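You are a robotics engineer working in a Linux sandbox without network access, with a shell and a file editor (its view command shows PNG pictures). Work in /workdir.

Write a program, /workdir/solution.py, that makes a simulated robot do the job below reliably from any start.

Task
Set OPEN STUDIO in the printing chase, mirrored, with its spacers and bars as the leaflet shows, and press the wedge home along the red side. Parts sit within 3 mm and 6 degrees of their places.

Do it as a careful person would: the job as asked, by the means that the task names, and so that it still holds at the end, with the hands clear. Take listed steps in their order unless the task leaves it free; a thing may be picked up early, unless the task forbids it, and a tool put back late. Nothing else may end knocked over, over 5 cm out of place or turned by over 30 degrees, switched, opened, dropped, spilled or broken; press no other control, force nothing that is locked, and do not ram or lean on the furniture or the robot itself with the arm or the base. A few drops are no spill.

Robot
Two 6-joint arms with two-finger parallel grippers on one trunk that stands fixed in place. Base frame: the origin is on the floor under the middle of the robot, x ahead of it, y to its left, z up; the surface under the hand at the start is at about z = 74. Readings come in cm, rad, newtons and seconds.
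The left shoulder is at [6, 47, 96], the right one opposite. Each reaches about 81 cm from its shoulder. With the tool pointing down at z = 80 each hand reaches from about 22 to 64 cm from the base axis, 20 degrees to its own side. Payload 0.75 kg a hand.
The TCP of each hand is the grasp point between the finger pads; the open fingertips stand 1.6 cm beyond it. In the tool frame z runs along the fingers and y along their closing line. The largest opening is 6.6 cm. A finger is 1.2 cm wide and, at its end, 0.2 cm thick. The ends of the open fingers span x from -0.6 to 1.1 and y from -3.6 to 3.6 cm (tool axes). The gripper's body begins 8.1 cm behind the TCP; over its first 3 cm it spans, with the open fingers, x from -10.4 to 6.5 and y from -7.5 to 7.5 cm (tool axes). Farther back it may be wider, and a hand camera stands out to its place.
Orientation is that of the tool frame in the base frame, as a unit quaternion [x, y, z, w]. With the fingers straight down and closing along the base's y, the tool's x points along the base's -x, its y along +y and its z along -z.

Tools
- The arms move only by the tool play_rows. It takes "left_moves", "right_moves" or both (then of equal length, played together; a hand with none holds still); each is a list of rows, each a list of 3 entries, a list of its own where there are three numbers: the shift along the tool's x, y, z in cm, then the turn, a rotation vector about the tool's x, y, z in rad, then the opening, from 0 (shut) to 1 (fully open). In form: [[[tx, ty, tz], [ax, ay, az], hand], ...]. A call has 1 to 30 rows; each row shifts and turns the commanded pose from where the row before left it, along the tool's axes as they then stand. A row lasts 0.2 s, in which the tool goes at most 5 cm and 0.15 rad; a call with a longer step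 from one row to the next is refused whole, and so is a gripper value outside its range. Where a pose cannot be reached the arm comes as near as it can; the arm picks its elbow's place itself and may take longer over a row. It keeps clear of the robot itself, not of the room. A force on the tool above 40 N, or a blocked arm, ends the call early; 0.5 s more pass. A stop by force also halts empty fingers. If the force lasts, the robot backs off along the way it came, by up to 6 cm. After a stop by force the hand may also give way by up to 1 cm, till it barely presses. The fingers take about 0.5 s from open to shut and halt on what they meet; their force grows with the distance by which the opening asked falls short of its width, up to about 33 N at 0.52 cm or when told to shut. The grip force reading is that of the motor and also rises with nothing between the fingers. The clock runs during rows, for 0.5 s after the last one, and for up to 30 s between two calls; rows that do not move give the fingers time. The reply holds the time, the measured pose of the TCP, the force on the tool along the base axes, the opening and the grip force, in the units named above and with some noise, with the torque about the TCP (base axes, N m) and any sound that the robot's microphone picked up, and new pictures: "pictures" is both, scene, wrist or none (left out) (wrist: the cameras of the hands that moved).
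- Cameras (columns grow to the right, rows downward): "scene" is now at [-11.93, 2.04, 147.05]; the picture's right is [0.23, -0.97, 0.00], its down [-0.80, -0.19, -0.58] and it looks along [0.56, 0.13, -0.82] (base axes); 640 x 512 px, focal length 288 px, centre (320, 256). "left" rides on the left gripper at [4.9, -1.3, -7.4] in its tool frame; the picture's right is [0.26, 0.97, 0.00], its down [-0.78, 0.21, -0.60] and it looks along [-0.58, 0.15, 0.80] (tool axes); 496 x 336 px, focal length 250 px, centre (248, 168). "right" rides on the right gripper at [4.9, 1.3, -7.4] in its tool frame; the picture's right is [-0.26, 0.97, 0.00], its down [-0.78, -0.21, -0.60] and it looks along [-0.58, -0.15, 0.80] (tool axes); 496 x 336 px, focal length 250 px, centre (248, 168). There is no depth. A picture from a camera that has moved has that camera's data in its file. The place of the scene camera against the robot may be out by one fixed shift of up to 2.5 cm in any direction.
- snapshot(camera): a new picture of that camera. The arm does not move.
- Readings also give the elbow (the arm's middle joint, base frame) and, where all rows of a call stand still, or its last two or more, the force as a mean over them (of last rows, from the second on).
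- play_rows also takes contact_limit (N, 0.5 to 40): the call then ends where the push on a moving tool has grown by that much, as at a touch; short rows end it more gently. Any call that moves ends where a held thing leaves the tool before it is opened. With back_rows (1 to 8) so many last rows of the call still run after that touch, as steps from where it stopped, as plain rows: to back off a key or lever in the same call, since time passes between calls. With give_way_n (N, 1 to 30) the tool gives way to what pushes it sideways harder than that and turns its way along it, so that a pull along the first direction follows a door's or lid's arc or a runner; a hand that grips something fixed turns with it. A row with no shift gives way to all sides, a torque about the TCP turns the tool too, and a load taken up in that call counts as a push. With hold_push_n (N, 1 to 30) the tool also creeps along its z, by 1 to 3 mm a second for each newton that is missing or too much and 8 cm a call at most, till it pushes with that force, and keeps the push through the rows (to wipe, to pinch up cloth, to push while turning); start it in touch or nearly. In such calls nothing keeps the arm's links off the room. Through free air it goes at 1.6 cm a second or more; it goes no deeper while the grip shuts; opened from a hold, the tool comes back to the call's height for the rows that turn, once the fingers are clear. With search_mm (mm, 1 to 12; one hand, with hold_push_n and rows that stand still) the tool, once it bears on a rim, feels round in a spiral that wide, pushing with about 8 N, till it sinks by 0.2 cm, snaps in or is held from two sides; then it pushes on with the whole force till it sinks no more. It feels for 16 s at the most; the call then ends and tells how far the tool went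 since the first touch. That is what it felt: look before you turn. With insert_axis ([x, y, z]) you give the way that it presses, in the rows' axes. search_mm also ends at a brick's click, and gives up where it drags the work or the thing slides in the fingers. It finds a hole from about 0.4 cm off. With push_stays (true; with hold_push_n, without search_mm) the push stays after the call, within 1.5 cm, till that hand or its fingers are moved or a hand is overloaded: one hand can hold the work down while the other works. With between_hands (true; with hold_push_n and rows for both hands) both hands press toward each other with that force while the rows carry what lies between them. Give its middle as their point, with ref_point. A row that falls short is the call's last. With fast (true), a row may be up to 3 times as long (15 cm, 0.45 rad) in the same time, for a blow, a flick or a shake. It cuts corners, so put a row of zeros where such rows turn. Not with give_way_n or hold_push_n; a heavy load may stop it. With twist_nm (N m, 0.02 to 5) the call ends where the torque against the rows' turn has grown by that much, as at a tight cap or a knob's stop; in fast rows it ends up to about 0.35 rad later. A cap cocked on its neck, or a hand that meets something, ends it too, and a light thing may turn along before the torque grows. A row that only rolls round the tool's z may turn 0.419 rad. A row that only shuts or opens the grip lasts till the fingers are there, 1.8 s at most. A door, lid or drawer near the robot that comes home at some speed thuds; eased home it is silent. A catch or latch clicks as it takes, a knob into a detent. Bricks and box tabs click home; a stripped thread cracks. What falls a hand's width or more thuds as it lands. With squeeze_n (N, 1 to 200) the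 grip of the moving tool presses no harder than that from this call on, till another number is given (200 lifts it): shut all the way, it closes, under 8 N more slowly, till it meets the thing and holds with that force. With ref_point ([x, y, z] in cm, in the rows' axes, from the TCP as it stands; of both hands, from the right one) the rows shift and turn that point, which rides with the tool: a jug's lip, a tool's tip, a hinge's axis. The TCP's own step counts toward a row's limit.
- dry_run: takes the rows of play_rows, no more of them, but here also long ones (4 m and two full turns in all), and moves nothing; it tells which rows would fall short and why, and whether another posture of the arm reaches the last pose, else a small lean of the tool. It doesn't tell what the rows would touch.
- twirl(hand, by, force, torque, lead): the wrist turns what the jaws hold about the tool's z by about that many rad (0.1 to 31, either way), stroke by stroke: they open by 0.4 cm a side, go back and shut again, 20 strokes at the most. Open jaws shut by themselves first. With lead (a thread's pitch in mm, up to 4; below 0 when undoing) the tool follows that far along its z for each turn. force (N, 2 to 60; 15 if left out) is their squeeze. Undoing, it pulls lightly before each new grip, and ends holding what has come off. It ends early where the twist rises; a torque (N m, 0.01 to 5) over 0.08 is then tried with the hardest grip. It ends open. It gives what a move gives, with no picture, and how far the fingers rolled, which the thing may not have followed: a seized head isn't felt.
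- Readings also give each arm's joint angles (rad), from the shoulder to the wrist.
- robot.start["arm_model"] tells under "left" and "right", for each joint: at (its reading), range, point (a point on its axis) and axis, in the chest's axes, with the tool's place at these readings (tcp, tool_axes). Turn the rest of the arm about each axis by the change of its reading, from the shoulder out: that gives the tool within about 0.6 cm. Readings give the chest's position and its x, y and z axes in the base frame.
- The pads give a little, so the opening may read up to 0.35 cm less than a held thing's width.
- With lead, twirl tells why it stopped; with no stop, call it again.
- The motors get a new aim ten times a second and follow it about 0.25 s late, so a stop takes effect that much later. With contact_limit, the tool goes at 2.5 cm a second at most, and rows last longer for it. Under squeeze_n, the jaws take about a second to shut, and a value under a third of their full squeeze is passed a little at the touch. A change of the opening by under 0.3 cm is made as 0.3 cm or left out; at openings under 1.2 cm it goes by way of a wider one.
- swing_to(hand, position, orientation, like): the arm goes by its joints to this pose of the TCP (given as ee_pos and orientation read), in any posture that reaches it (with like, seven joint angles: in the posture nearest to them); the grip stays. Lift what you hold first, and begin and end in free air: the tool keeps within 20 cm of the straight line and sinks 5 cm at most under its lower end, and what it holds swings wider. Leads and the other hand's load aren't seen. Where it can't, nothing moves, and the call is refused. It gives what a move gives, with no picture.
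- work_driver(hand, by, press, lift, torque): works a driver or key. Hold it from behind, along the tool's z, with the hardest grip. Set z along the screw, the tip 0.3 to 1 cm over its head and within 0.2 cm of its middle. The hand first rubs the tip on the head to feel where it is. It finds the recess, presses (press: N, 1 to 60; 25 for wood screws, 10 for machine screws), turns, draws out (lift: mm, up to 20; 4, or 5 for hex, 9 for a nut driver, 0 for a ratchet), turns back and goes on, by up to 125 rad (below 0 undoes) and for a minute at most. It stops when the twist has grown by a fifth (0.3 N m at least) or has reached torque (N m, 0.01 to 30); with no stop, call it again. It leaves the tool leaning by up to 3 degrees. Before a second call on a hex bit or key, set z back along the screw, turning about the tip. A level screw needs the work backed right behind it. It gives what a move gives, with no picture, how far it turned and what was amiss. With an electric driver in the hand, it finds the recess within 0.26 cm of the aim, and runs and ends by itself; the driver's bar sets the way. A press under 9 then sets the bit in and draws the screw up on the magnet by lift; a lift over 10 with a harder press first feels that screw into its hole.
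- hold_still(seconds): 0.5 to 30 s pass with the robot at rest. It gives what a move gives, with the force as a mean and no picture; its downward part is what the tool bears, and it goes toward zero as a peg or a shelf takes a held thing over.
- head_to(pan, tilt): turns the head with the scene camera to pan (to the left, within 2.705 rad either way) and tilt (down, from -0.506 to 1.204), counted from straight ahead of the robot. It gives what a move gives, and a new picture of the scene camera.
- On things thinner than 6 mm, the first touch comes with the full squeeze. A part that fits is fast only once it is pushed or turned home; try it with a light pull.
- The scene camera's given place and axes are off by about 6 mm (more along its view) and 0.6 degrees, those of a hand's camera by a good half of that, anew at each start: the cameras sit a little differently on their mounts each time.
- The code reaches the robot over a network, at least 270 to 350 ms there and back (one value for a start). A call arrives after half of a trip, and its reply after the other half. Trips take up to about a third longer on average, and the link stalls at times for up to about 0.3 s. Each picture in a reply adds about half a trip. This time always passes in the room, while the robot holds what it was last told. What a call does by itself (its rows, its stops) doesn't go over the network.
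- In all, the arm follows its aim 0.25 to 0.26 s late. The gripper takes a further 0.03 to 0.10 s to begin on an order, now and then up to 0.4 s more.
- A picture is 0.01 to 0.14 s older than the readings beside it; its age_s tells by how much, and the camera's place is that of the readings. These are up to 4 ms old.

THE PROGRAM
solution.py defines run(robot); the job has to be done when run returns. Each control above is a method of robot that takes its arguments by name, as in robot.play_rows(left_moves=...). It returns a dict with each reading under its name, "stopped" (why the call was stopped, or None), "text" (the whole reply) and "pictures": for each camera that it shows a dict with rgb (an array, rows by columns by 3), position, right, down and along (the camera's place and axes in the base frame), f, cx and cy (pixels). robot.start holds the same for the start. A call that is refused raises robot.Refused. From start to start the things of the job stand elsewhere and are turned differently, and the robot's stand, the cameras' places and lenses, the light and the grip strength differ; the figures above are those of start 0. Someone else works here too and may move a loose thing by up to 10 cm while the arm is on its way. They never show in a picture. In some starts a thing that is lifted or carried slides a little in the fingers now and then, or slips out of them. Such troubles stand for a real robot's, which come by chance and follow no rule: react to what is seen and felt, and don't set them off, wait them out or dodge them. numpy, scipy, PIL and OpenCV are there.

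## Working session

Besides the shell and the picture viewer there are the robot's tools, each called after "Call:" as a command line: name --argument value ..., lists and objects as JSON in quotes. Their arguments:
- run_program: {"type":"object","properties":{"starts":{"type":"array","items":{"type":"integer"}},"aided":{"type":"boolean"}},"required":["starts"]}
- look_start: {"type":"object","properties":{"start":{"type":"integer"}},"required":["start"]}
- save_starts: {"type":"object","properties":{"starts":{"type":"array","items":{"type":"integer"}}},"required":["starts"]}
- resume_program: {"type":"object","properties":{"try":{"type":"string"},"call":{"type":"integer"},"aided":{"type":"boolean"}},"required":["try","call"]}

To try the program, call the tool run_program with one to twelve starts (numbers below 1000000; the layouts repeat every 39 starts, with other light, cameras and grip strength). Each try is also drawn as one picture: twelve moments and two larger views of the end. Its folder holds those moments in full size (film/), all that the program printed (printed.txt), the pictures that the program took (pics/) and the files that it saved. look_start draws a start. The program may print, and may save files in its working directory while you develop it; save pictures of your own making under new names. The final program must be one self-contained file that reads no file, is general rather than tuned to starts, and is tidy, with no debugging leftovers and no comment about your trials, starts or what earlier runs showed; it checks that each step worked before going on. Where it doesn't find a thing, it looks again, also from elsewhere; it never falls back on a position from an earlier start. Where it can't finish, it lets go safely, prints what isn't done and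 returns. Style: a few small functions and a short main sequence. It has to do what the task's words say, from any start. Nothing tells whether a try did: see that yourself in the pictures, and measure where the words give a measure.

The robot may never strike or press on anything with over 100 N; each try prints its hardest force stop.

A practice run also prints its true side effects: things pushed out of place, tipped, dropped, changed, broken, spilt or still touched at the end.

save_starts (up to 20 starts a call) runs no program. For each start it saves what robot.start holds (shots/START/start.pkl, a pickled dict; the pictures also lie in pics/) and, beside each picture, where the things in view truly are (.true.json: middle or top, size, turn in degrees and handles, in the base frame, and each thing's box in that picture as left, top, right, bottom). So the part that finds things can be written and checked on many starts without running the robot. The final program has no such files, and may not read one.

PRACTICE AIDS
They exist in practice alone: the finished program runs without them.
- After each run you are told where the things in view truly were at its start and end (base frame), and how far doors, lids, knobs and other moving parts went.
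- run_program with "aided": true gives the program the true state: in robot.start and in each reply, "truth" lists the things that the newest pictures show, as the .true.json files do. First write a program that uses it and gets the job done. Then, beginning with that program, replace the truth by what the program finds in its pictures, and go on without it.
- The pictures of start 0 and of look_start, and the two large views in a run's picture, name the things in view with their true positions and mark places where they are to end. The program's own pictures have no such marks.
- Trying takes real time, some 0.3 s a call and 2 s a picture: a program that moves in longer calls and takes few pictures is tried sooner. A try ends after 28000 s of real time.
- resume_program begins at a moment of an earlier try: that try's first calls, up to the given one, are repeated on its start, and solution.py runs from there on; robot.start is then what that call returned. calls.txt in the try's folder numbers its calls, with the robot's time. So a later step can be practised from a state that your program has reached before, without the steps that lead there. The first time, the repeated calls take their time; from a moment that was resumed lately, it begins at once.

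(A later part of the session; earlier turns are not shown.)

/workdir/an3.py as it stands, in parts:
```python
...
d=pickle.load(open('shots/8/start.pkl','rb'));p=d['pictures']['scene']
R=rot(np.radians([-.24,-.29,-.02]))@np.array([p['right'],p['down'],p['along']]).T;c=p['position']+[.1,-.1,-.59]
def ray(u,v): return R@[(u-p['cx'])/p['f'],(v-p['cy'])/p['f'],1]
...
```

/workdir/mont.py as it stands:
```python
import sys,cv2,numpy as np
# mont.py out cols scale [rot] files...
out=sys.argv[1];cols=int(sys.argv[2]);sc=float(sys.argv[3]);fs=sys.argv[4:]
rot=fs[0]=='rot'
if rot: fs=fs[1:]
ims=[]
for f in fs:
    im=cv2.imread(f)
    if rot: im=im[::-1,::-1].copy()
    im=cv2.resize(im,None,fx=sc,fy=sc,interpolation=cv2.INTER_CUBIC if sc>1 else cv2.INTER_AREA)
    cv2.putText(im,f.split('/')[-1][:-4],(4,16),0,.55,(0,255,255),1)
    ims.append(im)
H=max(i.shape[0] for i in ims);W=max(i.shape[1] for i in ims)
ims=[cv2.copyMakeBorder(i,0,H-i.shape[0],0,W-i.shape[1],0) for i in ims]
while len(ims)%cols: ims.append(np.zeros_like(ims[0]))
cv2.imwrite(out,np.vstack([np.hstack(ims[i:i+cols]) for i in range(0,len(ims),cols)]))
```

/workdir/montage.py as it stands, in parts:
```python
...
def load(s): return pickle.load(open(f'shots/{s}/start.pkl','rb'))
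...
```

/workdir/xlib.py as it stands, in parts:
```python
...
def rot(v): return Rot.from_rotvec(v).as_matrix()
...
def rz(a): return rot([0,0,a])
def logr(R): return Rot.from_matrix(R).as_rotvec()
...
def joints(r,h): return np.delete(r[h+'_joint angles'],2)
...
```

Call:
run_program --starts '[0,5,24]' --aided true

```text
start 0: the program ran to its end; ended at 336 s after 97 calls; force stops 0; side effects: none; picture: runs/006_start0/film.png
truly, at the start (base frame, cm): printing chase middle [52.2, 4.0, 74.8], turned -90.0 degrees; metal spacer middle [46.2, -11.7, 75.6], turned 0.0 degrees; letter o block middle [55.9, 27.0, 76.0], turned -90.0 degrees; letter p block middle [39.8, 17.9, 75.2], turned 123.0 degrees; letter e block middle [55.9, 20.5, 76.0], turned -90.0 degrees; letter n block middle [43.5, 36.7, 75.6], turned 96.0 degrees; metal spacer middle [42.8, -19.7, 74.9], turned 58.0 degrees; spacing bar middle [58.4, -15.7, 75.6], turned -90.0 degrees; letter s block middle [36.4, 30.4, 75.2], turned -32.0 degrees; letter t block middle [66.3, 28.6, 75.2], turned 96.0 degrees; letter u block middle [48.5, 24.2, 76.0], turned -90.0 degrees; letter d block middle [53.8, 43.2, 75.2], turned 140.0 degrees; letter i block middle [55.9, 23.6, 76.0], turned -90.0 degrees; letter o block middle [48.5, 20.5, 76.0], turned -90.0 degrees; spacing bar middle [54.3, -15.7, 75.6], turned -90.0 degrees; locking wedge middle [50.3, -15.7, 76.1], turned -90.0 degrees
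truly, at the end (base frame, cm): printing chase middle [52.2, 4.0, 74.8], turned -90.0 degrees; metal spacer middle [46.2, -11.7, 75.6], turned 0.0 degrees; letter o block middle [55.9, 27.0, 76.0], turned -90.0 degrees; letter p block middle [39.8, 17.9, 75.2], turned 123.0 degrees; letter e block middle [55.9, 20.5, 76.0], turned -90.0 degrees; letter n block middle [43.5, 36.7, 75.6], turned 96.0 degrees; metal spacer middle [42.8, -19.7, 74.9], turned 58.0 degrees; spacing bar middle [58.4, -15.7, 75.6], turned -90.0 degrees; letter s block middle [36.4, 30.4, 75.2], turned -32.0 degrees; letter t block middle [66.3, 28.6, 75.2], turned 96.0 degrees; letter u block middle [48.5, 24.2, 76.0], turned -90.0 degrees; letter d block middle [53.8, 43.2, 75.2], turned 140.0 degrees; letter i block middle [55.9, 23.6, 76.0], turned -90.0 degrees; letter o block middle [48.5, 20.5, 76.0], turned -90.0 degrees; spacing bar middle [54.3, -15.7, 75.6], turned -90.0 degrees; locking wedge middle [50.3, -15.7, 76.1], turned -90.0 degrees
!! None [('left hand out of reach, approached as far as the arm can', 'row 11 (row 11: joint 6 at its end (1 is at the shoulder); short by 0.4 cm and 0.122 rad)')]
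!! None [('left hand out of reach, approached as far as the arm can', 'row 25 (row 25: joint 6 at its end (1 is at the shoulder); short by 0.6 cm and 0.07 rad)')]
!! None [('left hand out of reach, approached as far as the arm can', 'row 12 (row 12: joint 5 at its end (1 is at the shoulder); short by 0.9 cm and 0.07 rad)')]
!! None [('left hand out of reach, approached as far as the arm can', 'row 6 (row 6: joint 2 at its end (1 is at the shoulder); short by 2.9 cm and 0.052 rad)')]
!! None [('left hand out of reach, approached as far as the arm can', 'row 5 (row 5: joint 5 at its end (1 is at the shoulder); short by 0.4 cm and 0.017 rad)')]
!! None [('right hand out of reach, approached as far as the arm can', 'row 5 (row 5: joint 6 at its end (1 is at the shoulder); short by 0.3 cm and 0.07 rad)')]

start 5: the program ran to its end; ended at 330 s after 91 calls; force stops 0; side effects: none; picture: runs/006_start5/film.png
truly, at the start (base frame, cm): printing chase middle [52.2, 4.0, 74.8], turned -90.0 degrees; metal spacer middle [45.7, -9.4, 75.6], turned 95.0 degrees; letter o block middle [67.1, 32.9, 75.2], turned 34.0 degrees; letter p block middle [40.4, 18.5, 75.2], turned 119.0 degrees; letter e block middle [55.9, 20.5, 76.0], turned -90.0 degrees; letter n block middle [40.3, 40.3, 75.2], turned 89.0 degrees; metal spacer middle [45.3, -23.6, 75.6], turned 18.0 degrees; spacing bar middle [65.4, -22.7, 75.3], turned -26.0 degrees; letter s block middle [33.9, 19.0, 75.2], turned -61.0 degrees; letter t block middle [55.9, 16.8, 76.0], turned -90.0 degrees; letter u block middle [48.5, 24.2, 76.0], turned -90.0 degrees; letter d block middle [55.1, 38.2, 75.7], turned 58.0 degrees; letter i block middle [55.9, 26.3, 76.0], turned -54.0 degrees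; letter o block middle [48.5, 20.5, 76.0], turned -90.0 degrees; spacing bar middle [54.3, -15.7, 75.6], turned -90.0 degrees; locking wedge middle [50.3, -15.7, 76.1], turned -90.0 degrees
truly, at the end (base frame, cm): printing chase middle [52.2, 4.0, 74.8], turned -90.0 degrees; metal spacer middle [45.7, -9.4, 75.6], turned 95.0 degrees; letter o block middle [67.1, 32.9, 75.2], turned 34.0 degrees; letter p block middle [40.4, 18.5, 75.2], turned 119.0 degrees; letter e block middle [55.9, 20.5, 76.0], turned -90.0 degrees; letter n block middle [40.3, 40.3, 75.2], turned 89.0 degrees; metal spacer middle [45.3, -23.6, 75.6], turned 18.0 degrees; spacing bar middle [65.4, -22.7, 75.3], turned -26.0 degrees; letter s block middle [33.9, 19.0, 75.2], turned -61.0 degrees; letter t block middle [55.9, 16.8, 76.0], turned -90.0 degrees; letter u block middle [48.5, 24.2, 76.0], turned -90.0 degrees; letter d block middle [55.1, 38.2, 75.7], turned 58.0 degrees; letter i block middle [55.9, 26.3, 76.0], turned -54.0 degrees; letter o block middle [48.5, 20.5, 76.0], turned -90.0 degrees; spacing bar middle [54.3, -15.7, 75.6], turned -90.0 degrees; locking wedge middle [50.3, -15.7, 76.1], turned -90.0 degrees

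start 24: the program ran to its end; ended at 298 s after 85 calls; force stops 0; side effects: none; picture: runs/006_start24/film.png
truly, at the start (base frame, cm): printing chase middle [52.1, -6.3, 74.8], turned -88.0 degrees; metal spacer middle [46.7, -20.1, 75.6], turned -17.0 degrees; letter o block middle [56.2, 14.4, 76.0], turned -30.0 degrees; letter p block middle [39.0, 4.0, 75.2], turned 28.0 degrees; letter e block middle [61.0, 18.6, 75.2], turned -180.0 degrees; letter n block middle [40.3, 24.6, 75.2], turned -109.0 degrees; metal spacer middle [45.1, -26.5, 75.6], turned -95.0 degrees; spacing bar middle [58.4, -25.7, 75.6], turned -90.0 degrees; letter s block middle [48.5, 21.7, 76.0], turned -90.0 degrees; letter t block middle [55.9, 6.9, 76.0], turned -90.0 degrees; letter u block middle [48.5, 14.2, 76.0], turned -90.0 degrees; letter d block middle [40.9, 34.0, 75.2], turned -45.0 degrees; letter i block middle [65.3, 21.4, 75.2], turned 65.0 degrees; letter o block middle [42.2, 13.6, 75.2], turned -22.0 degrees; spacing bar middle [54.3, -25.7, 75.6], turned -90.0 degrees; locking wedge middle [50.3, -25.7, 76.1], turned -90.0 degrees
truly, at the end (base frame, cm): printing chase middle [52.1, -6.3, 74.8], turned -88.0 degrees; metal spacer middle [46.7, -20.1, 75.6], turned -17.0 degrees; letter o block middle [56.2, 14.4, 76.0], turned -30.0 degrees; letter p block middle [39.0, 4.0, 75.2], turned 28.0 degrees; letter e block middle [61.0, 18.6, 75.2], turned -180.0 degrees; letter n block middle [40.3, 24.6, 75.2], turned -109.0 degrees; metal spacer middle [45.1, -26.5, 75.6], turned -95.0 degrees; spacing bar middle [58.4, -25.7, 75.6], turned -90.0 degrees; letter s block middle [48.5, 21.7, 76.0], turned -90.0 degrees; letter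 t block middle [55.9, 6.9, 76.0], turned -90.0 degrees; letter u block middle [48.5, 14.2, 76.0], turned -90.0 degrees; letter d block middle [40.9, 34.0, 75.2], turned -45.0 degrees; letter i block middle [65.3, 21.4, 75.2], turned 65.0 degrees; letter o block middle [42.2, 13.6, 75.2], turned -22.0 degrees; spacing bar middle [54.3, -25.7, 75.6], turned -90.0 degrees; locking wedge middle [50.3, -25.7, 76.1], turned -90.0 degrees
!! None [('left hand out of reach, approached as far as the arm can', 'row 1 (row 1: joint 6 at its end (1 is at the shoulder); short by 0.6 cm and 0.105 rad)')]
!! None [('left hand out of reach, approached as far as the arm can', 'row 3 (row 3: joint 5 at its end (1 is at the shoulder); short by 0.9 cm and 0.105 rad)')]
!! None [('left hand out of reach, approached as far as the arm can', 'row 1 (row 1: joint 5 at its end (1 is at the shoulder); short by 1.9 cm and 0.07 rad)')]
!! None [('left hand out of reach, approached as far as the arm can', 'row 7 (row 7: joint 5 at its end (1 is at the shoulder); short by 2.2 cm and 0.035 rad)')]
```

```bash
cd /workdir; cat > an4.py <<'E'
from xlib import *
import cv2
L=pickle.load(open('runs/006_start0/log.pkl','rb'))
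ims=[r['pictures']['left']['rgb'][::-1,::-1] for r in L if r.get('tag')==('other',)]
g=lambda x:(255*(x/255.)**.5).astype(np.uint8)
ims=[cv2.resize(g(i),None,fx=1.5,fy=1.5) for i in ims]
L=pickle.load(open('runs/006_start5/log.pkl','rb'))
fs=[r for r in L if r.get('tag') and r['tag'][0]=='finger']
print([(r['cmd'][0],r[r['cmd'][0]+'_width'],r[r['cmd'][0]+'_finger_force']) for r in fs])
f=[g(r['pictures']['left']['rgb']) for r in fs[:5:2]]
cv2.imwrite('v/a.png',np.vstack([np.hstack(ims),np.hstack(f)])[:,:,::-1])
for r in L:
    if r.get('tag')==('idle',): h=r['cmd'][0];print(h,np.array(r[h+'_ee_pos'])-r['cmd'][1],r[h+'_mean force'])
E
python3 an4.py
```

```text
[('left', 6.59, 0.0), ('left', 5.0, 0.0), ('left', 3.29, 0.0), ('left', 1.59, 0.0), ('left', 0.0, 26.2), ('right', 6.59, 0.0), ('right', 5.0, 0.0), ('right', 3.29, 0.0), ('right', 1.7, 0.0), ('right', 0.0, 26.2)]
left [0.1  0.11 0.16] [0.24, -0.35, 0.02]
left [0.1  0.11 0.16] [0.58, -0.45, 0.17]
left [0.1  0.11 0.16] [0.76, -0.38, 0.25]
left [0.11 0.11 0.16] [0.56, -0.42, 0.16]
left [0.11 0.11 0.16] [0.56, -0.4, 0.11]
left [0.11 0.11 0.16] [0.2, -0.39, -0.09]
right [0.12 0.1  0.2 ] [-2.24, -2.17, 0.32]
right [0.12 0.11 0.2 ] [-1.91, -1.79, 0.34]
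right [0.12 0.11 0.19] [-1.4, -1.63, 0.33]
right [0.12 0.12 0.19] [-1.72, -1.85, 0.45]
right [0.12 0.12 0.18] [-1.66, -1.55, 0.2]
right [0.11 0.13 0.18] [-1.44, -1.5, 0.23]
```

View /workdir/v/a.png

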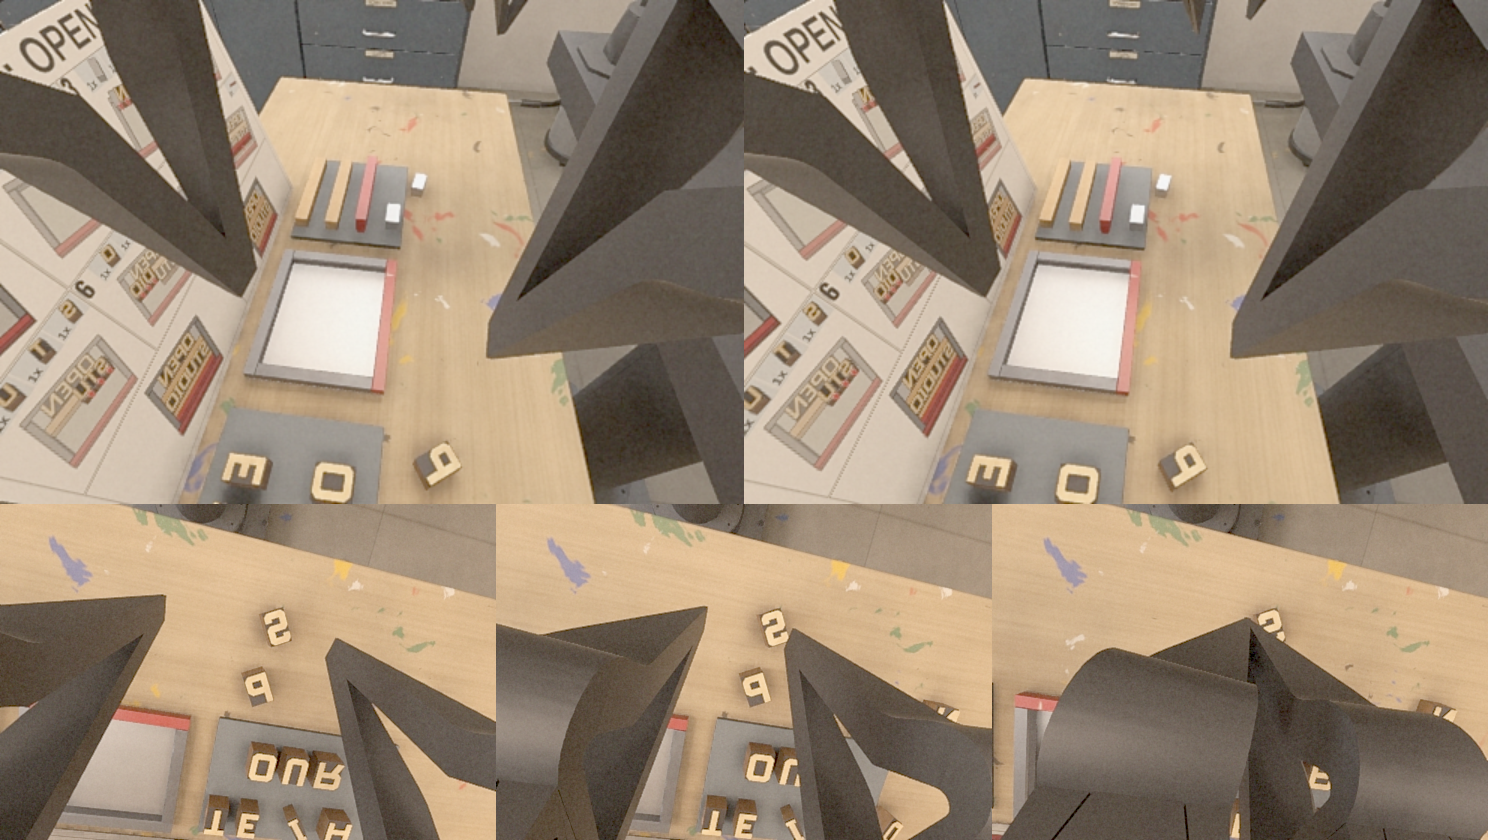

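```bash
cd /workdir; cat > an4.py <<'E'
from xlib import *
import cv2
g=lambda x:(255*np.clip(x/160.,0,1)**.6).astype(np.uint8)
L=pickle.load(open('runs/006_start24/log.pkl','rb'))
fs=[r for r in L if r.get('tag') and r['tag'][0]=='finger']
print([(r['cmd'][0],r[r['cmd'][0]+'_width']) for r in fs])
f=[cv2.resize(g(r['pictures']['left']['rgb']),None,fx=2,fy=2,interpolation=cv2.INTER_CUBIC) for r in fs[:4]]
cv2.imwrite('v/a.png',np.vstack([np.hstack(f[:2]),np.hstack(f[2:])])[:,:,::-1])
E
python3 an4.py
```

```text
[('left', 6.6), ('left', 5.02), ('left', 3.3), ('left', 1.58), ('left', 0.0), ('right', 6.6), ('right', 5.02), ('right', 3.3), ('right', 1.72), ('right', 0.0)]
```

View /workdir/v/a.png

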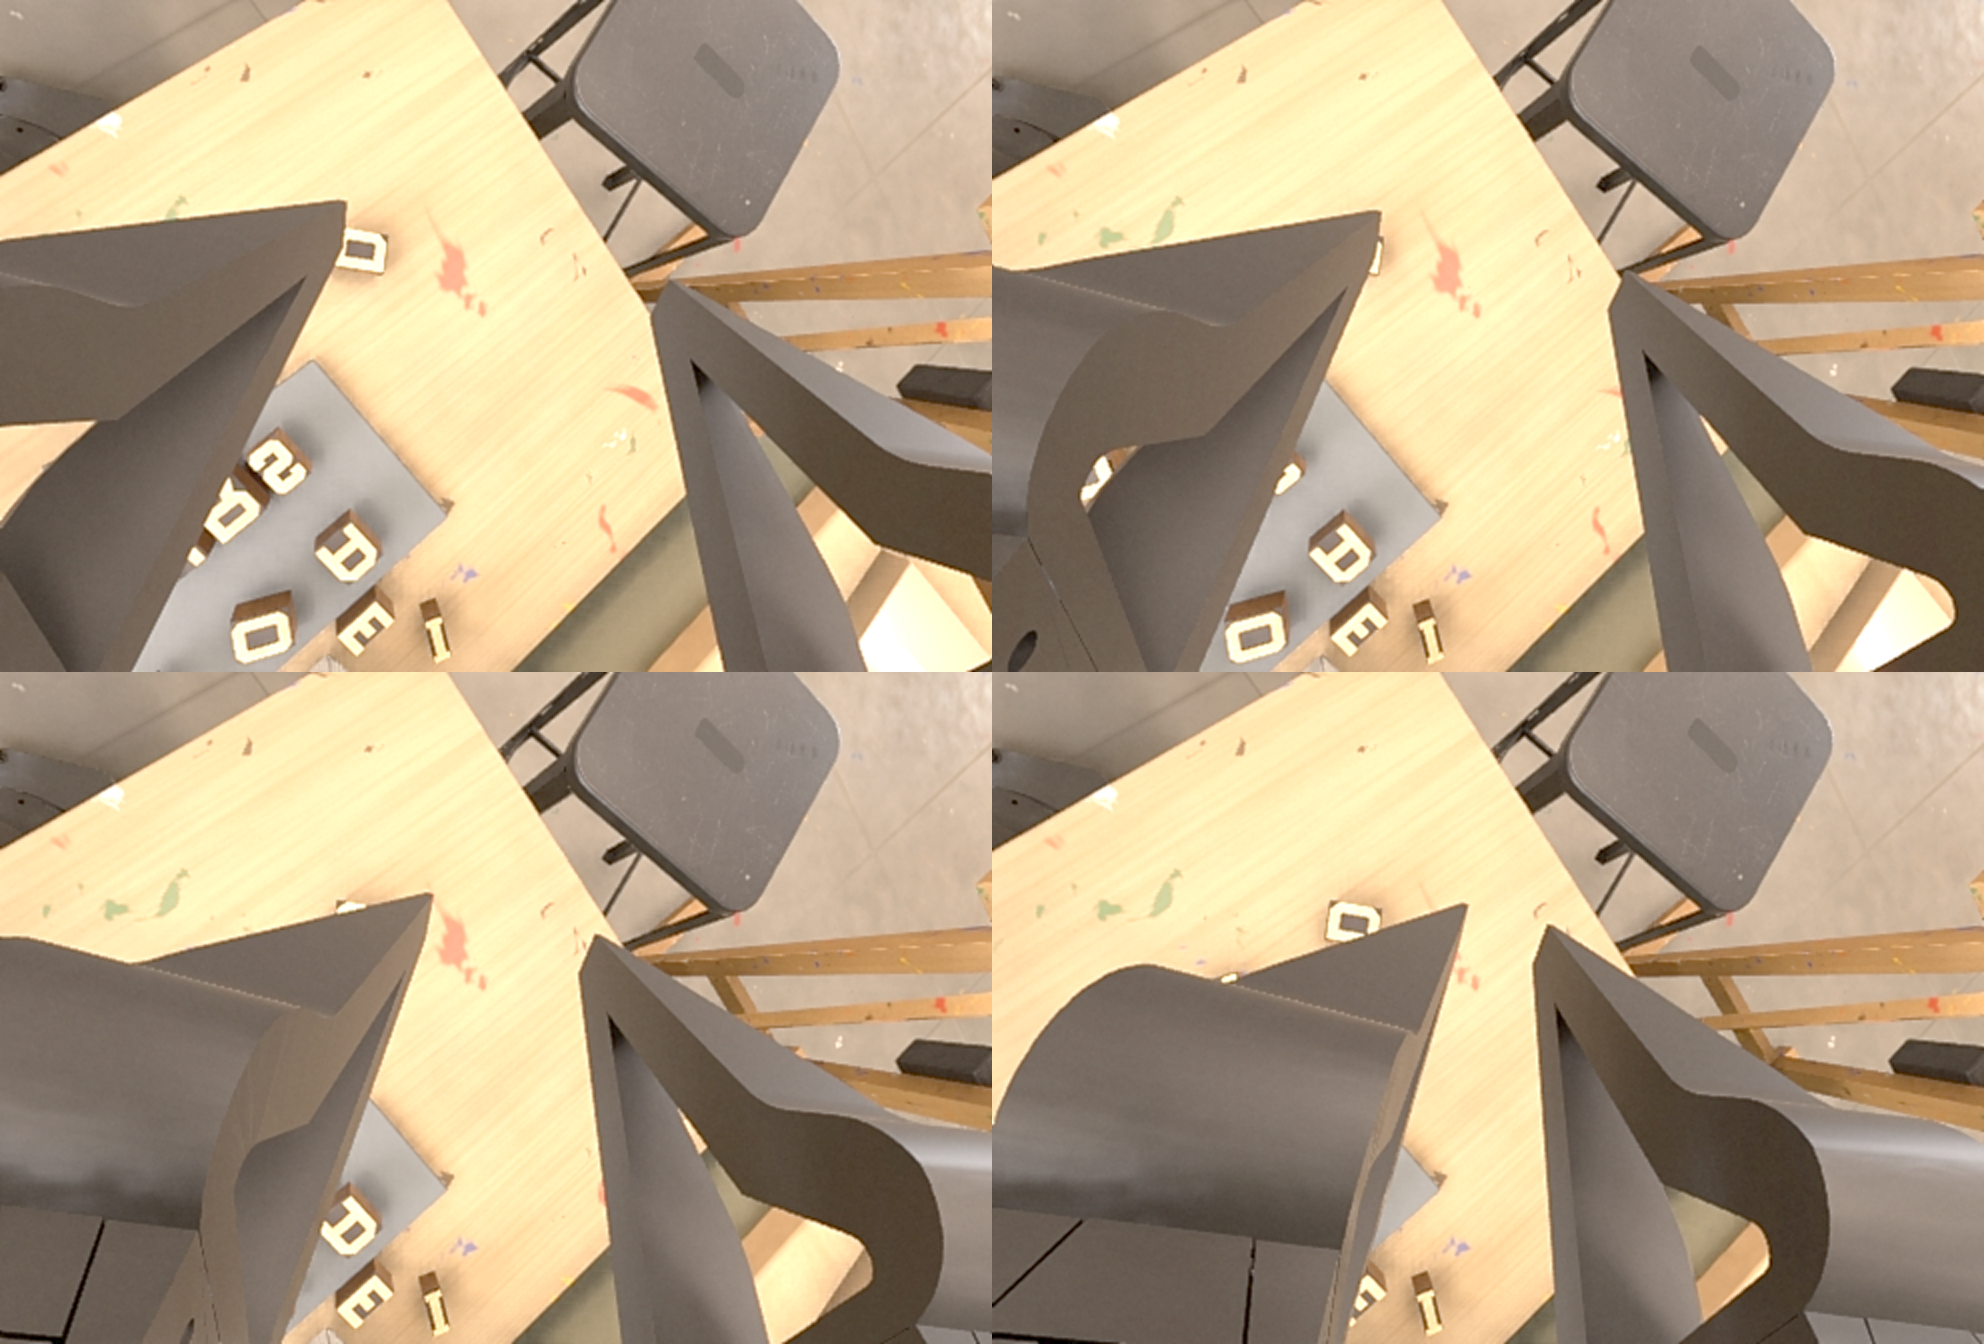

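```bash
cd /workdir; cat > an5.py <<'E'
from xlib import *
from scipy.optimize import least_squares
C=np.array([4.86,-1.29,-7.39]);Rc=np.array([[.257,.966,0],[-.776,.206,-.597],[-.577,.153,.802]]).T
W=[6.6,5.02,3.3,1.58]
def pr(X): Y=(X-C)@Rc;return (Y[:2]/Y[2]*250.5+[248,168])*2
def tri(A,B=[]):
    def res(x): return np.concatenate([pr(np.array([x[0],x[3]*bool(B)+s*(w/2+x[1]),x[2]]))-u for s,U in ((-1,A),(1,B)) for w,u in zip(W,U) if u is not None]+[[x[3]*1e-3]])
    r=least_squares(res,[0,0,0,0]);return r.x,np.abs(r.fun).max()
print('tip +x',tri([(346,202),(389,211),(432,222),(475,233)],[(668,279),(636,270),(595,262),(555,253)]))
print('tip outer',tri([(336,201),(379,210),(422,221),(466,232)]))
print('tip -x',tri([(343,240),(386,248),(428,258)],[(651,315),(617,308),(580,298),(542,291)]))
print('knuckle',tri([(135,305),(232,326),(335,343),(423,362)],[(905,460),(858,452),(775,436),(698,421)]))
print('hole apex',tri([(307,275),(356,287),(405,297)],[(692,358),(651,349),(607,339),(563,329)]))
print('hole corner',tri([(121,419),(210,436),(305,452)],[(882,548),(811,533),(744,520),(670,508)]))
print('knuckle low',tri([None,None,(203,558),(347,577)]))
print('knuckle outer top',tri([None,None,(20,265),(150,292)]))
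def onplane(u,w,s,y=0):
    r=Rc@[(u[0]/2-248)/250.5,(u[1]/2-168)/250.5,1];return C+r*(s*(w/2+y)-C[1]-0.0)/r[1]
for u,w in zip([(726,671),(676,671),(623,671),(567,671)],W): print(onplane(u,w,1))
for u,w in zip([(133,671),(213,671),(290,671),(350,671)],W): print(onplane(u,w,-1))
E
python3 an5.py
```

```text
tip +x (array([0.63, 0.05, 1.77, 0.25]), np.float64(1.9545124209182632))
tip outer (array([ 0.61, -0.02,  1.75,  0.  ]), np.float64(0.7724394395903573))
tip -x (array([-0.16,  0.  ,  1.64,  0.25]), np.float64(3.2305215588036162))
knuckle (array([ 1.81,  0.63, -3.82,  0.27]), np.float64(10.165089902584214))
hole apex (array([ 0.1 ,  0.18, -0.17,  0.24]), np.float64(2.1163002856687285))
hole corner (array([ 0.9 ,  0.63, -4.28,  0.24]), np.float64(6.375246506748454))
knuckle low (array([ 1.62,  0.61, -5.76,  0.  ]), np.float64(0.07418385151777329))
knuckle outer top (array([ 2.34,  2.46, -4.24,  0.  ]), np.float64(0.18262863466469526))
[-1.25  3.3  -4.87]
[-1.12  2.51 -4.99]
[-0.8   1.65 -5.18]
[-0.29  0.79 -5.43]
[-1.44 -3.3  -5.41]
[-1.08 -2.51 -5.46]
[ 0.8  -1.65 -6.03]
[-58.52  -0.79  14.42]
```

```bash
cd /workdir
cat > vis0.py <<'E'
import numpy as np, cv2, itertools
from xlib import rot,rx,ry,rz,logr
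def pose(R=np.eye(3),p=(0,0,0)):
    T=np.eye(4);T[:3,:3]=R;T[:3,3]=p;return T
def move(T,X): return X@T[:3,:3].T+T[:3,3]
inv=np.linalg.inv
def glyphs(b=1.59,m=.06,t=.66,h=.62):
    def rect(x0,y0,x1,y1): return [(x0,y0),(x0,y1),(x1,y1),(x1,y0)]
    G={}
    a=1.35-m;c=.45
    G['O']=[[(-a+c,-b),(a-c,-b),(a,-b+c),(a,b-c),(a-c,b),(-a+c,b),(-a,b-c),(-a,-b+c)],rect(-a+t,-b+h,a-t,b-h)]
    a=1.3-m;c=.6
    G['D']=[[(-a+c,-b),(a,-b),(a,b),(-a+c,b),(-a,b-c),(-a,-b+c)],rect(-a+t,-b+h,a-t,b-h)]
    a=1.2-m;c=.4;y=-.42
    G['P']=[[(a-t,-b),(a,-b),(a,b),(-a+c,b),(-a,b-c),(-a,y+c),(-a+c,y),(a-t,y)],rect(-a+t,y+h,a-t,b-h)]
    a=1.05-m
    G['E']=[[(-a,-b),(a,-b),(a,b),(-a,b),(-a,b-h),(a-t,b-h),(a-t,h/2),(-a+.35,h/2),(-a+.35,-h/2),(a-t,-h/2),(a-t,-b+h),(-a,-b+h)]]
    a=1.4-m
    G['N']=[[(-a,-b),(-a+.76,-b),(a-t,.55),(a-t,-b),(a,-b),(a,b),(a-.76,b),(-a+t,-.55),(-a+t,b),(-a,b)]]
    a=1.1-m;c=.4
    s=[(-a+c,-b),(a-c,-b),(a,-b+c),(a,-.68),(a-t,-.68),(a-t,-b+h),(-a+t,-b+h),(-a+t,-h/2),(a-c,-h/2),(a,-h/2+c),(a,b-c)]
    G['S']=[s+[(-x,-y) for x,y in s]]
    G['S']=[[p for i,p in enumerate(G['S'][0])]]
    G['S']=[s+[(a-c,b),(-a+c,b),(-a,b-c),(-a,.68),(-a+t,.68),(-a+t,b-h),(a-t,b-h),(a-t,h/2),(-a+c,h/2),(-a,h/2-c),(-a,-b+c)]]
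    a=1.15-m
    G['T']=[[(-t/2,-b),(t/2,-b),(t/2,b-h),(a,b-h),(a,b),(-a,b),(-a,b-h),(-t/2,b-h)]]
    a=1.25-m;c=.45
    G['U']=[[(-a+c,-b),(a-c,-b),(a,-b+c),(a,b),(a-t,b),(a-t,-b+h),(-a+t,-b+h),(-a+t,b),(-a,b),(-a,-b+c)]]
    a=.65-m;s=.45
    G['I']=[[(-a,-b),(a,-b),(a,-b+s),(t/2,-b+s),(t/2,b-s),(a,b-s),(a,b),(-a,b),(-a,b-s),(-t/2,b-s),(-t/2,-b+s),(-a,-b+s)]]
    return G
WID=dict(O=2.7,D=2.6,P=2.4,E=2.1,N=2.8,S=2.2,T=2.3,U=2.5,I=1.3)
def box_edges(lo,hi):
    E=[];I=np.eye(3)
    for k in range(3):
        i,j=(k+1)%3,(k+2)%3
        for si,sj in itertools.product((-1,1),repeat=2):
            a=np.array(lo,float);a[i]=hi[i] if si>0 else lo[i];a[j]=hi[j] if sj>0 else lo[j]
            b=a.copy();b[k]=hi[k]
            E.append((a,b,si*I[i],sj*I[j],0))
    return E
def loop_edges(P,z,pol=0,n2=None):
    E=[];Z=np.array([0,0,1.])
    for p,q in zip(P,P[1:]+P[:1]): E.append((np.array([*p,z]),np.array([*q,z]),Z,Z,pol))
    return E
class Shape:
    def __init__(s,edges,boxes):
        s.A,s.B,s.N1,s.N2,s.pol=[np.array(x,float) for x in zip(*edges)];s.boxes=np.array(boxes,float)
def letter(k,G):
    w=WID[k]/2;lo,hi=[-w,-1.7,-1.15],[w,1.7,.97]
    return Shape(box_edges(lo,hi)+sum((loop_edges(P,1.15,1) for P in G[k]),[]),[(lo,hi)])
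def block(size):
    h=np.array(size)/2;return Shape(box_edges(-h,h),[(-h,h)])
def chase(W=8.15,D=7.15,w=6.95,d=5.95,c=.25,f=-.5,zc=.45):
    R=lambda a,b:[(-a,-b),(a,-b),(a,b),(-a,b)]
    E=box_edges([-W,-D,-.8],[W,D,.8])+loop_edges(R(w+c,d+c),.8)+loop_edges(R(w,d),zc)+loop_edges(R(w,d),f)
    return Shape(E,[([-W,-D,-.8],[W,D,f]),([-W,-D,f],[-w,D,zc]),([w,-D,f],[W,D,zc]),([-W,-D,f],[W,-d,zc]),([-W,d,f],[W,D,zc]),
      ([-W,-D,f],[-w-c,D,.8]),([w+c,-D,f],[W,D,.8]),([-W,-D,f],[W,-d-c,.8]),([-W,d+c,f],[W,D,.8])])
G=glyphs()
SH={k:letter(k,G) for k in G};SH.update(spacer=block([1.8,3.4,1.7]),bar=block([13.6,1.7,1.7]),wedge=block([13.6,1.4,2.7]),chase=chase())
def kind(name):
    w=name.split();return w[1].upper() if w[0]=='letter' else w[-1]
class View:
    def __init__(s,p,width=None,h=None):
        s.rgb=p['rgb'];s.im=cv2.GaussianBlur(p['rgb'].astype(np.float32),(0,0),.6);s.f=p['f'];s.c=np.array([p['cx'],p['cy']])-.5
        U,_,V=np.linalg.svd(np.array([p['right'],p['down'],p['along']]).T)
        s.T=pose(U@V,p['position']);s.H,s.W=s.rgb.shape[:2]
        s.free=np.ones((s.H,s.W),np.uint8)
        if width is not None:
            sg=-1 if h=='left' else 1
            C=np.array([4.86,1.29*sg,-7.39]);Rc=np.array([[-.257*sg,.966,0],[-.776,-.206*sg,-.597],[-.577,-.153*sg,.802]]).T
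            for side in (-1,1):
                for H in ([(x,y,1.7) for x in (-.2,.7) for y in (0,.25)]+[(x,y,-5.5) for x in (-1.4,2.2) for y in (0,2.6)],[(x,y,z) for x in (-1.4,2.5) for y in (.6,2.6) for z in (-4,-6)]):
                    X=np.array(H);X[:,1]=side*(X[:,1]+width/2);Y=(X-C)@Rc
                    u=Y[:,:2]/np.maximum(Y[:,2:],.3)*s.f+s.c
                    cv2.fillConvexPoly(s.free,cv2.convexHull(u.astype(np.int32)),0)
            s.free=cv2.erode(s.free,np.ones((21,21),np.uint8))
    def proj(s,X):
        Y=(X-s.T[:3,3])@s.T[:3,:3];return Y[...,:2]/np.maximum(Y[...,2:],.1)*s.f+s.c
    def sample(s,u,im=None):
        u=u.astype(np.float32).reshape(len(u),-1,2)
        return cv2.remap(s.im if im is None else im,u[...,0],u[...,1],cv2.INTER_LINEAR,borderMode=cv2.BORDER_REPLICATE)
def hidden(eye,X,scene):
    out=np.zeros(len(X),bool)
    for sh,T in scene:
        Ti=inv(T);o=move(Ti,eye);d=move(Ti,X)-o;d[abs(d)<1e-9]=1e-9
        for lo,hi in sh.boxes:
            t0,t1=(lo+.02-o)/d,(hi-.02-o)/d
            a,b=np.minimum(t0,t1).max(1),np.maximum(t0,t1).min(1)
            out|=(a<b)&(a<1)&(b>0)
    return out
def points(v,sh,T,scene,gap=5):
    A,B=move(T,sh.A),move(T,sh.B);eye=v.T[:3,3];e=eye-A
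    vis=(np.sum(sh.N1@T[:3,:3].T*e,1)>0)|(np.sum(sh.N2@T[:3,:3].T*e,1)>0)
    l=np.minimum(np.linalg.norm(v.proj(A)-v.proj(B),axis=1),600)
    n=np.where(vis&(l>3.5),np.maximum(1,(l-2)//gap),0).astype(int)
    idx=np.repeat(np.arange(len(n)),n);t=((np.arange(len(idx))-np.repeat(np.cumsum(n)-n,n)+1)/(n[idx]+1))[:,None]
    X=A[idx]*(1-t)+B[idx]*t;u=v.proj(X)
    ok=(u>4).all(1)&(u<[v.W-5,v.H-5]).all(1)&((X-eye)@v.T[:3,2]>2)
    ok[ok]=v.free[u[ok,1].astype(int),u[ok,0].astype(int)]>0
    ok[ok]=~hidden(eye,X[ok],scene)
    return X[ok],(B-A)[idx[ok]],idx[ok]
def normals(v,X,D):
    u=v.proj(X);t=v.proj(X+.01*D)-u;t/=np.linalg.norm(t,axis=1)[:,None]+1e-12
    return u,t,np.c_[t[:,1],-t[:,0]]
def measure(v,X,D,pol,R):
    u,t,n=normals(v,X,D);k=np.arange(-R-2,R+2.1,.5)
    P=sum(v.sample(u[:,None]+k[:,None]*n[:,None]+j*t[:,None]) for j in (-1.5,0,1.5))/3
    g=P[:,2:]-P[:,:-2];m=np.linalg.norm(g,axis=2);k=k[1:-1]
    m[(g.sum(2)*pol[:,None])<0]=0
    s=m/(np.linalg.norm(P[:,1:-1],axis=2)+40)
    a,b,c=m[:,:-2],m[:,1:-1],m[:,2:]
    off=k[1:-1]+.25*(a-c)/np.minimum(a-2*b+c,-1e-6)
    q=np.where((b>a)&(b>=c),np.clip(s[:,1:-1]/.08,0,1),0);q[q<.2]=0
    w=q*np.exp(-.5*(np.where(q>0,off,0)/(.6*R))**2);j=w.argmax(1);i=np.arange(len(X))
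    return u,n,np.where(q[i,j]>0,off[i,j],0),q[i,j]
def jac(v,X,n,c):
    Y=(X-v.T[:3,3])@v.T[:3,:3];z=Y[:,2]
    g=np.c_[n,-(n*Y[:,:2]).sum(1)/z]*(v.f/z)[:,None]@v.T[:3,:3].T
    return np.c_[g,np.cross(X-c,g)]
def draw(v,scene,sc=2):
    im=cv2.resize(v.rgb,None,fx=sc,fy=sc,interpolation=cv2.INTER_CUBIC)
    for sh,T in scene:
        X,D,i=points(v,sh,T,scene,3)
        for u in (v.proj(X)+.5)*sc: im[int(u[1]),int(u[0])]=(0,255,255)
    return im
E
cat > an6.py <<'E'
from vis0 import *
import pickle,sys
from xlib import reading,joints
np.set_printoptions(precision=2,suppress=True,linewidth=200)
def scene_of(T): return [(SH[kind(t['name'])],pose(rz(np.radians(t['yaw'])),t['centre'])) for t in T if t['tilt']==0 and kind(t['name']) in SH]
def allpts(v,scene,gap=5):
    o=[points(v,sh,T,scene,gap) for sh,T in scene]
    return np.vstack([x[0] for x in o]),np.vstack([x[1] for x in o]),np.concatenate([sh.pol[x[2]] for x,(sh,T) in zip(o,scene)]),np.concatenate([np.c_[np.full(len(x[2]),k),x[2]] for k,x in enumerate(o)])
def fitcam(v,scene,Rs=(8,6,4,3,2,2,2)):
    for R in Rs:
        X,D,pol,ids=allpts(v,scene)
        if len(X)<60: return 0,None
        u,n,d,q=measure(v,X,D,pol,R);c=X.mean(0);J=jac(v,X,n,c);x=np.zeros(6)
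        for it in range(4):
            w=q/(1+((d-J@x)/(R/3 if R>2 else .5))**2)
            Hh=J.T@(J*w[:,None]);x=np.linalg.solve(Hh+np.diag([1,1,1,400,400,400]),J.T@(w*d))
        M=pose(rot(x[3:]),c+x[:3]-rot(x[3:])@c);v.T=inv(M)@v.T
    return np.mean(q*(abs(d)<1)),len(X)
if __name__=='__main__':
  out={}
  for run in sys.argv[1:]:
    L=pickle.load(open(f'runs/{run}/log.pkl','rb'));scene=scene_of(L[0]['truth']);res=[]
    rng=np.random.default_rng(0)
    for i,r in enumerate(L[1:],1):
        h=r['cmd'][0]
        if h not in r.get('pictures',{}) or r[h+'_width']<6: continue
        v=View(r['pictures'][h],r[h+'_width'],h);T0=v.T.copy();tcp=np.array(r[h+'_ee_pos']);cands=[]
        X,D,pol,ids=allpts(v,scene,9)
        if len(X)<30: continue
        gx,gy=cv2.Sobel(v.im.mean(2),cv2.CV_32F,1,0),cv2.Sobel(v.im.mean(2),cv2.CV_32F,0,1);b=cv2.blur(v.im.mean(2),(5,5))+30
        maps=np.array([cv2.GaussianBlur(np.clip((gx*np.cos(a)+gy*np.sin(a))/b,0,1.),(0,0),1.5) for a in np.arange(12)*np.pi/6]);maps-=maps.mean(0)
        for k in range(1500):
            w=rng.normal(0,.045,3);v.T=pose(rot(w),tcp+rng.normal(0,.5,3)-rot(w)@tcp)@T0
            u,t,n=normals(v,X,D);o=np.round(np.arctan2(n[:,1],n[:,0])*6/np.pi).astype(int)%12
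            x,y=np.clip(u[:,0],0,495).astype(int),np.clip(u[:,1],0,335).astype(int)
            cands.append((np.where(pol>0,maps[o,y,x],np.maximum(maps[o,y,x],maps[(o+6)%12,y,x])).mean(),k,v.T))
        best=(0,0,None)
        for _,_,T in sorted(cands)[-4:]:
            v.T=T;s,n=fitcam(v,scene)
            if s>best[0]: best=(s,n,v.T)
        if best[2] is None: continue
        E=best[2]@inv(T0)
        print(run,i,h,r['tag'][0],'%.2f'%best[0],best[1],move(E,tcp)-tcp,np.degrees(logr(E[:3,:3])),joints(r,h))
        res.append((i,h,best[0],best[1],best[2]))
    pickle.dump(res,open(f'runs/{run}/cams.pkl','wb'))
E
time python3 an6.py 005_start0 | cut -c12-
```

```text
7 left sweep 0.74 737 [-0.2  -0.22 -0.11] [-0.32 -0.52  3.29] [ 0.74  0.62  1.32  0.    1.2  -0.33]
11 left sweep 0.74 768 [-0.22 -0.19 -0.08] [-0.31 -0.48  3.31] [ 0.72  0.63  1.31  0.01  1.2  -0.33]
15 left sweep 0.74 775 [-0.19 -0.19 -0.08] [-0.28 -0.47  3.3 ] [ 0.69  0.63  1.31  0.01  1.21 -0.33]
19 left sweep 0.75 781 [-0.21 -0.2  -0.08] [-0.29 -0.47  3.3 ] [ 0.71  0.63  1.31  0.01  1.21 -0.33]
27 left sweep 0.73 811 [-0.22 -0.2  -0.1 ] [-0.24 -0.56  3.31] [ 0.72  0.66  1.32  0.01  1.2  -0.33]
31 left sweep 0.74 811 [-0.24 -0.18 -0.08] [-0.26 -0.56  3.3 ] [ 0.72  0.65  1.31  0.01  1.21 -0.33]
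35 left sweep 0.73 754 [-0.21 -0.2  -0.07] [-0.32 -0.47  3.27] [ 0.72  0.62  1.31  0.    1.21 -0.33]
39 left sweep 0.74 758 [-0.23 -0.18 -0.12] [-0.33 -0.5   3.29] [ 0.72  0.62  1.31  0.01  1.21 -0.33]
47 left sweep 0.74 857 [-0.21 -0.19 -0.1 ] [-0.23 -0.55  3.32] [ 0.72  0.64  1.33  0.01  1.21 -0.33]
51 left sweep 0.73 807 [-0.22 -0.19 -0.09] [-0.25 -0.56  3.32] [ 0.72  0.64  1.31  0.01  1.21 -0.33]
55 left sweep 0.73 737 [-0.22 -0.2  -0.08] [-0.35 -0.47  3.28] [ 0.72  0.64  1.29  0.    1.2  -0.33]
59 left sweep 0.73 774 [-0.23 -0.2  -0.1 ] [-0.31 -0.51  3.29] [ 0.72  0.64  1.3   0.    1.21 -0.34]
67 left sweep 0.72 715 [-0.21 -0.2  -0.06] [-0.09 -0.43  3.37] [ 0.72  0.64  1.32  0.09  1.2  -0.34]
71 left sweep 0.74 795 [-0.22 -0.19 -0.09] [-0.29 -0.49  3.31] [ 0.72  0.63  1.32  0.01  1.2  -0.34]
75 left sweep 0.75 805 [-0.21 -0.17 -0.12] [-0.45 -0.57  3.24] [ 0.72  0.63  1.32 -0.08  1.2  -0.34]
79 left sweep 0.73 794 [-0.23 -0.2  -0.12] [-0.3  -0.51  3.3 ] [ 0.72  0.63  1.32  0.    1.2  -0.33]
87 left sweep 0.75 850 [-0.21 -0.22 -0.1 ] [-0.09 -0.59  3.31] [ 0.72  0.63  1.32  0.01  1.28 -0.33]
91 left sweep 0.74 801 [-0.23 -0.18 -0.09] [-0.29 -0.54  3.32] [ 0.72  0.63  1.32  0.    1.21 -0.33]
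95 left sweep 0.73 613 [-0.2  -0.19 -0.05] [-0.44 -0.32  3.38] [ 0.72  0.63  1.32  0.01  1.12 -0.33]
99 left sweep 0.74 791 [-0.2  -0.19 -0.1 ] [-0.3  -0.48  3.29] [ 0.72  0.63  1.32  0.    1.2  -0.33]
107 left sweep 0.74 763 [-0.24 -0.2  -0.12] [-0.28 -0.59  3.32] [ 0.72  0.63  1.32  0.    1.2  -0.25]
111 left sweep 0.74 794 [-0.22 -0.19 -0.1 ] [-0.29 -0.54  3.31] [ 0.72  0.63  1.32  0.    1.2  -0.33]
115 left sweep 0.74 771 [-0.21 -0.2  -0.09] [-0.31 -0.46  3.32] [ 0.72  0.63  1.32  0.    1.19 -0.41]
119 left sweep 0.74 787 [-0.23 -0.19 -0.1 ] [-0.28 -0.51  3.29] [ 0.71  0.63  1.32  0.    1.2  -0.34]
124 left letter 0.85 404 [ 0.01 -0.2   0.01] [-0.03  0.02  3.35] [0.39 0.85 1.07 0.08 1.38 0.36]
126 left letter 0.86 373 [-0.05 -0.27 -0.13] [ 0.98 -0.14  3.08] [0.63 0.77 1.31 0.26 1.43 0.54]
128 left letter 0.88 521 [ 0.05 -0.28 -0.11] [ 0.53 -0.02  3.44] [0.5  1.   0.78 0.09 1.52 0.49]
130 left letter 0.88 96 [-0.27 -0.08 -0.29] [-0.84 -2.62  3.32] [0.25 0.62 1.61 0.12 1.36 0.2 ]
132 left letter 0.95 107 [-0.09 -0.32 -0.  ] [ 1.81 -0.38  3.14] [0.43 0.51 1.82 0.2  1.22 0.32]
134 left letter 0.90 91 [ 0.07 -0.16  0.09] [-0.78  0.54  3.74] [ 0.35  0.94  0.95 -0.05  1.1   0.38]
136 left letter 0.88 549 [-0.01 -0.25 -0.1 ] [ 1.   -0.31  2.97] [0.45 0.9  1.04 0.19 1.61 0.41]
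138 left letter 0.97 96 [0.52 0.07 0.66] [-2.67  6.69  2.93] [0.08 0.91 1.04 0.05 1.64 0.08]
140 left letter 0.79 567 [ 0.09 -0.34 -0.1 ] [1.55 0.16 3.34] [0.45 0.92 0.93 0.09 1.45 0.43]
142 left letter 0.84 604 [-0.05 -0.29 -0.09] [ 1.08 -0.37  2.84] [0.5  0.97 0.88 0.21 1.68 0.48]
real	0m18.831s
user	0m17.966s
sys	0m0.197s
```

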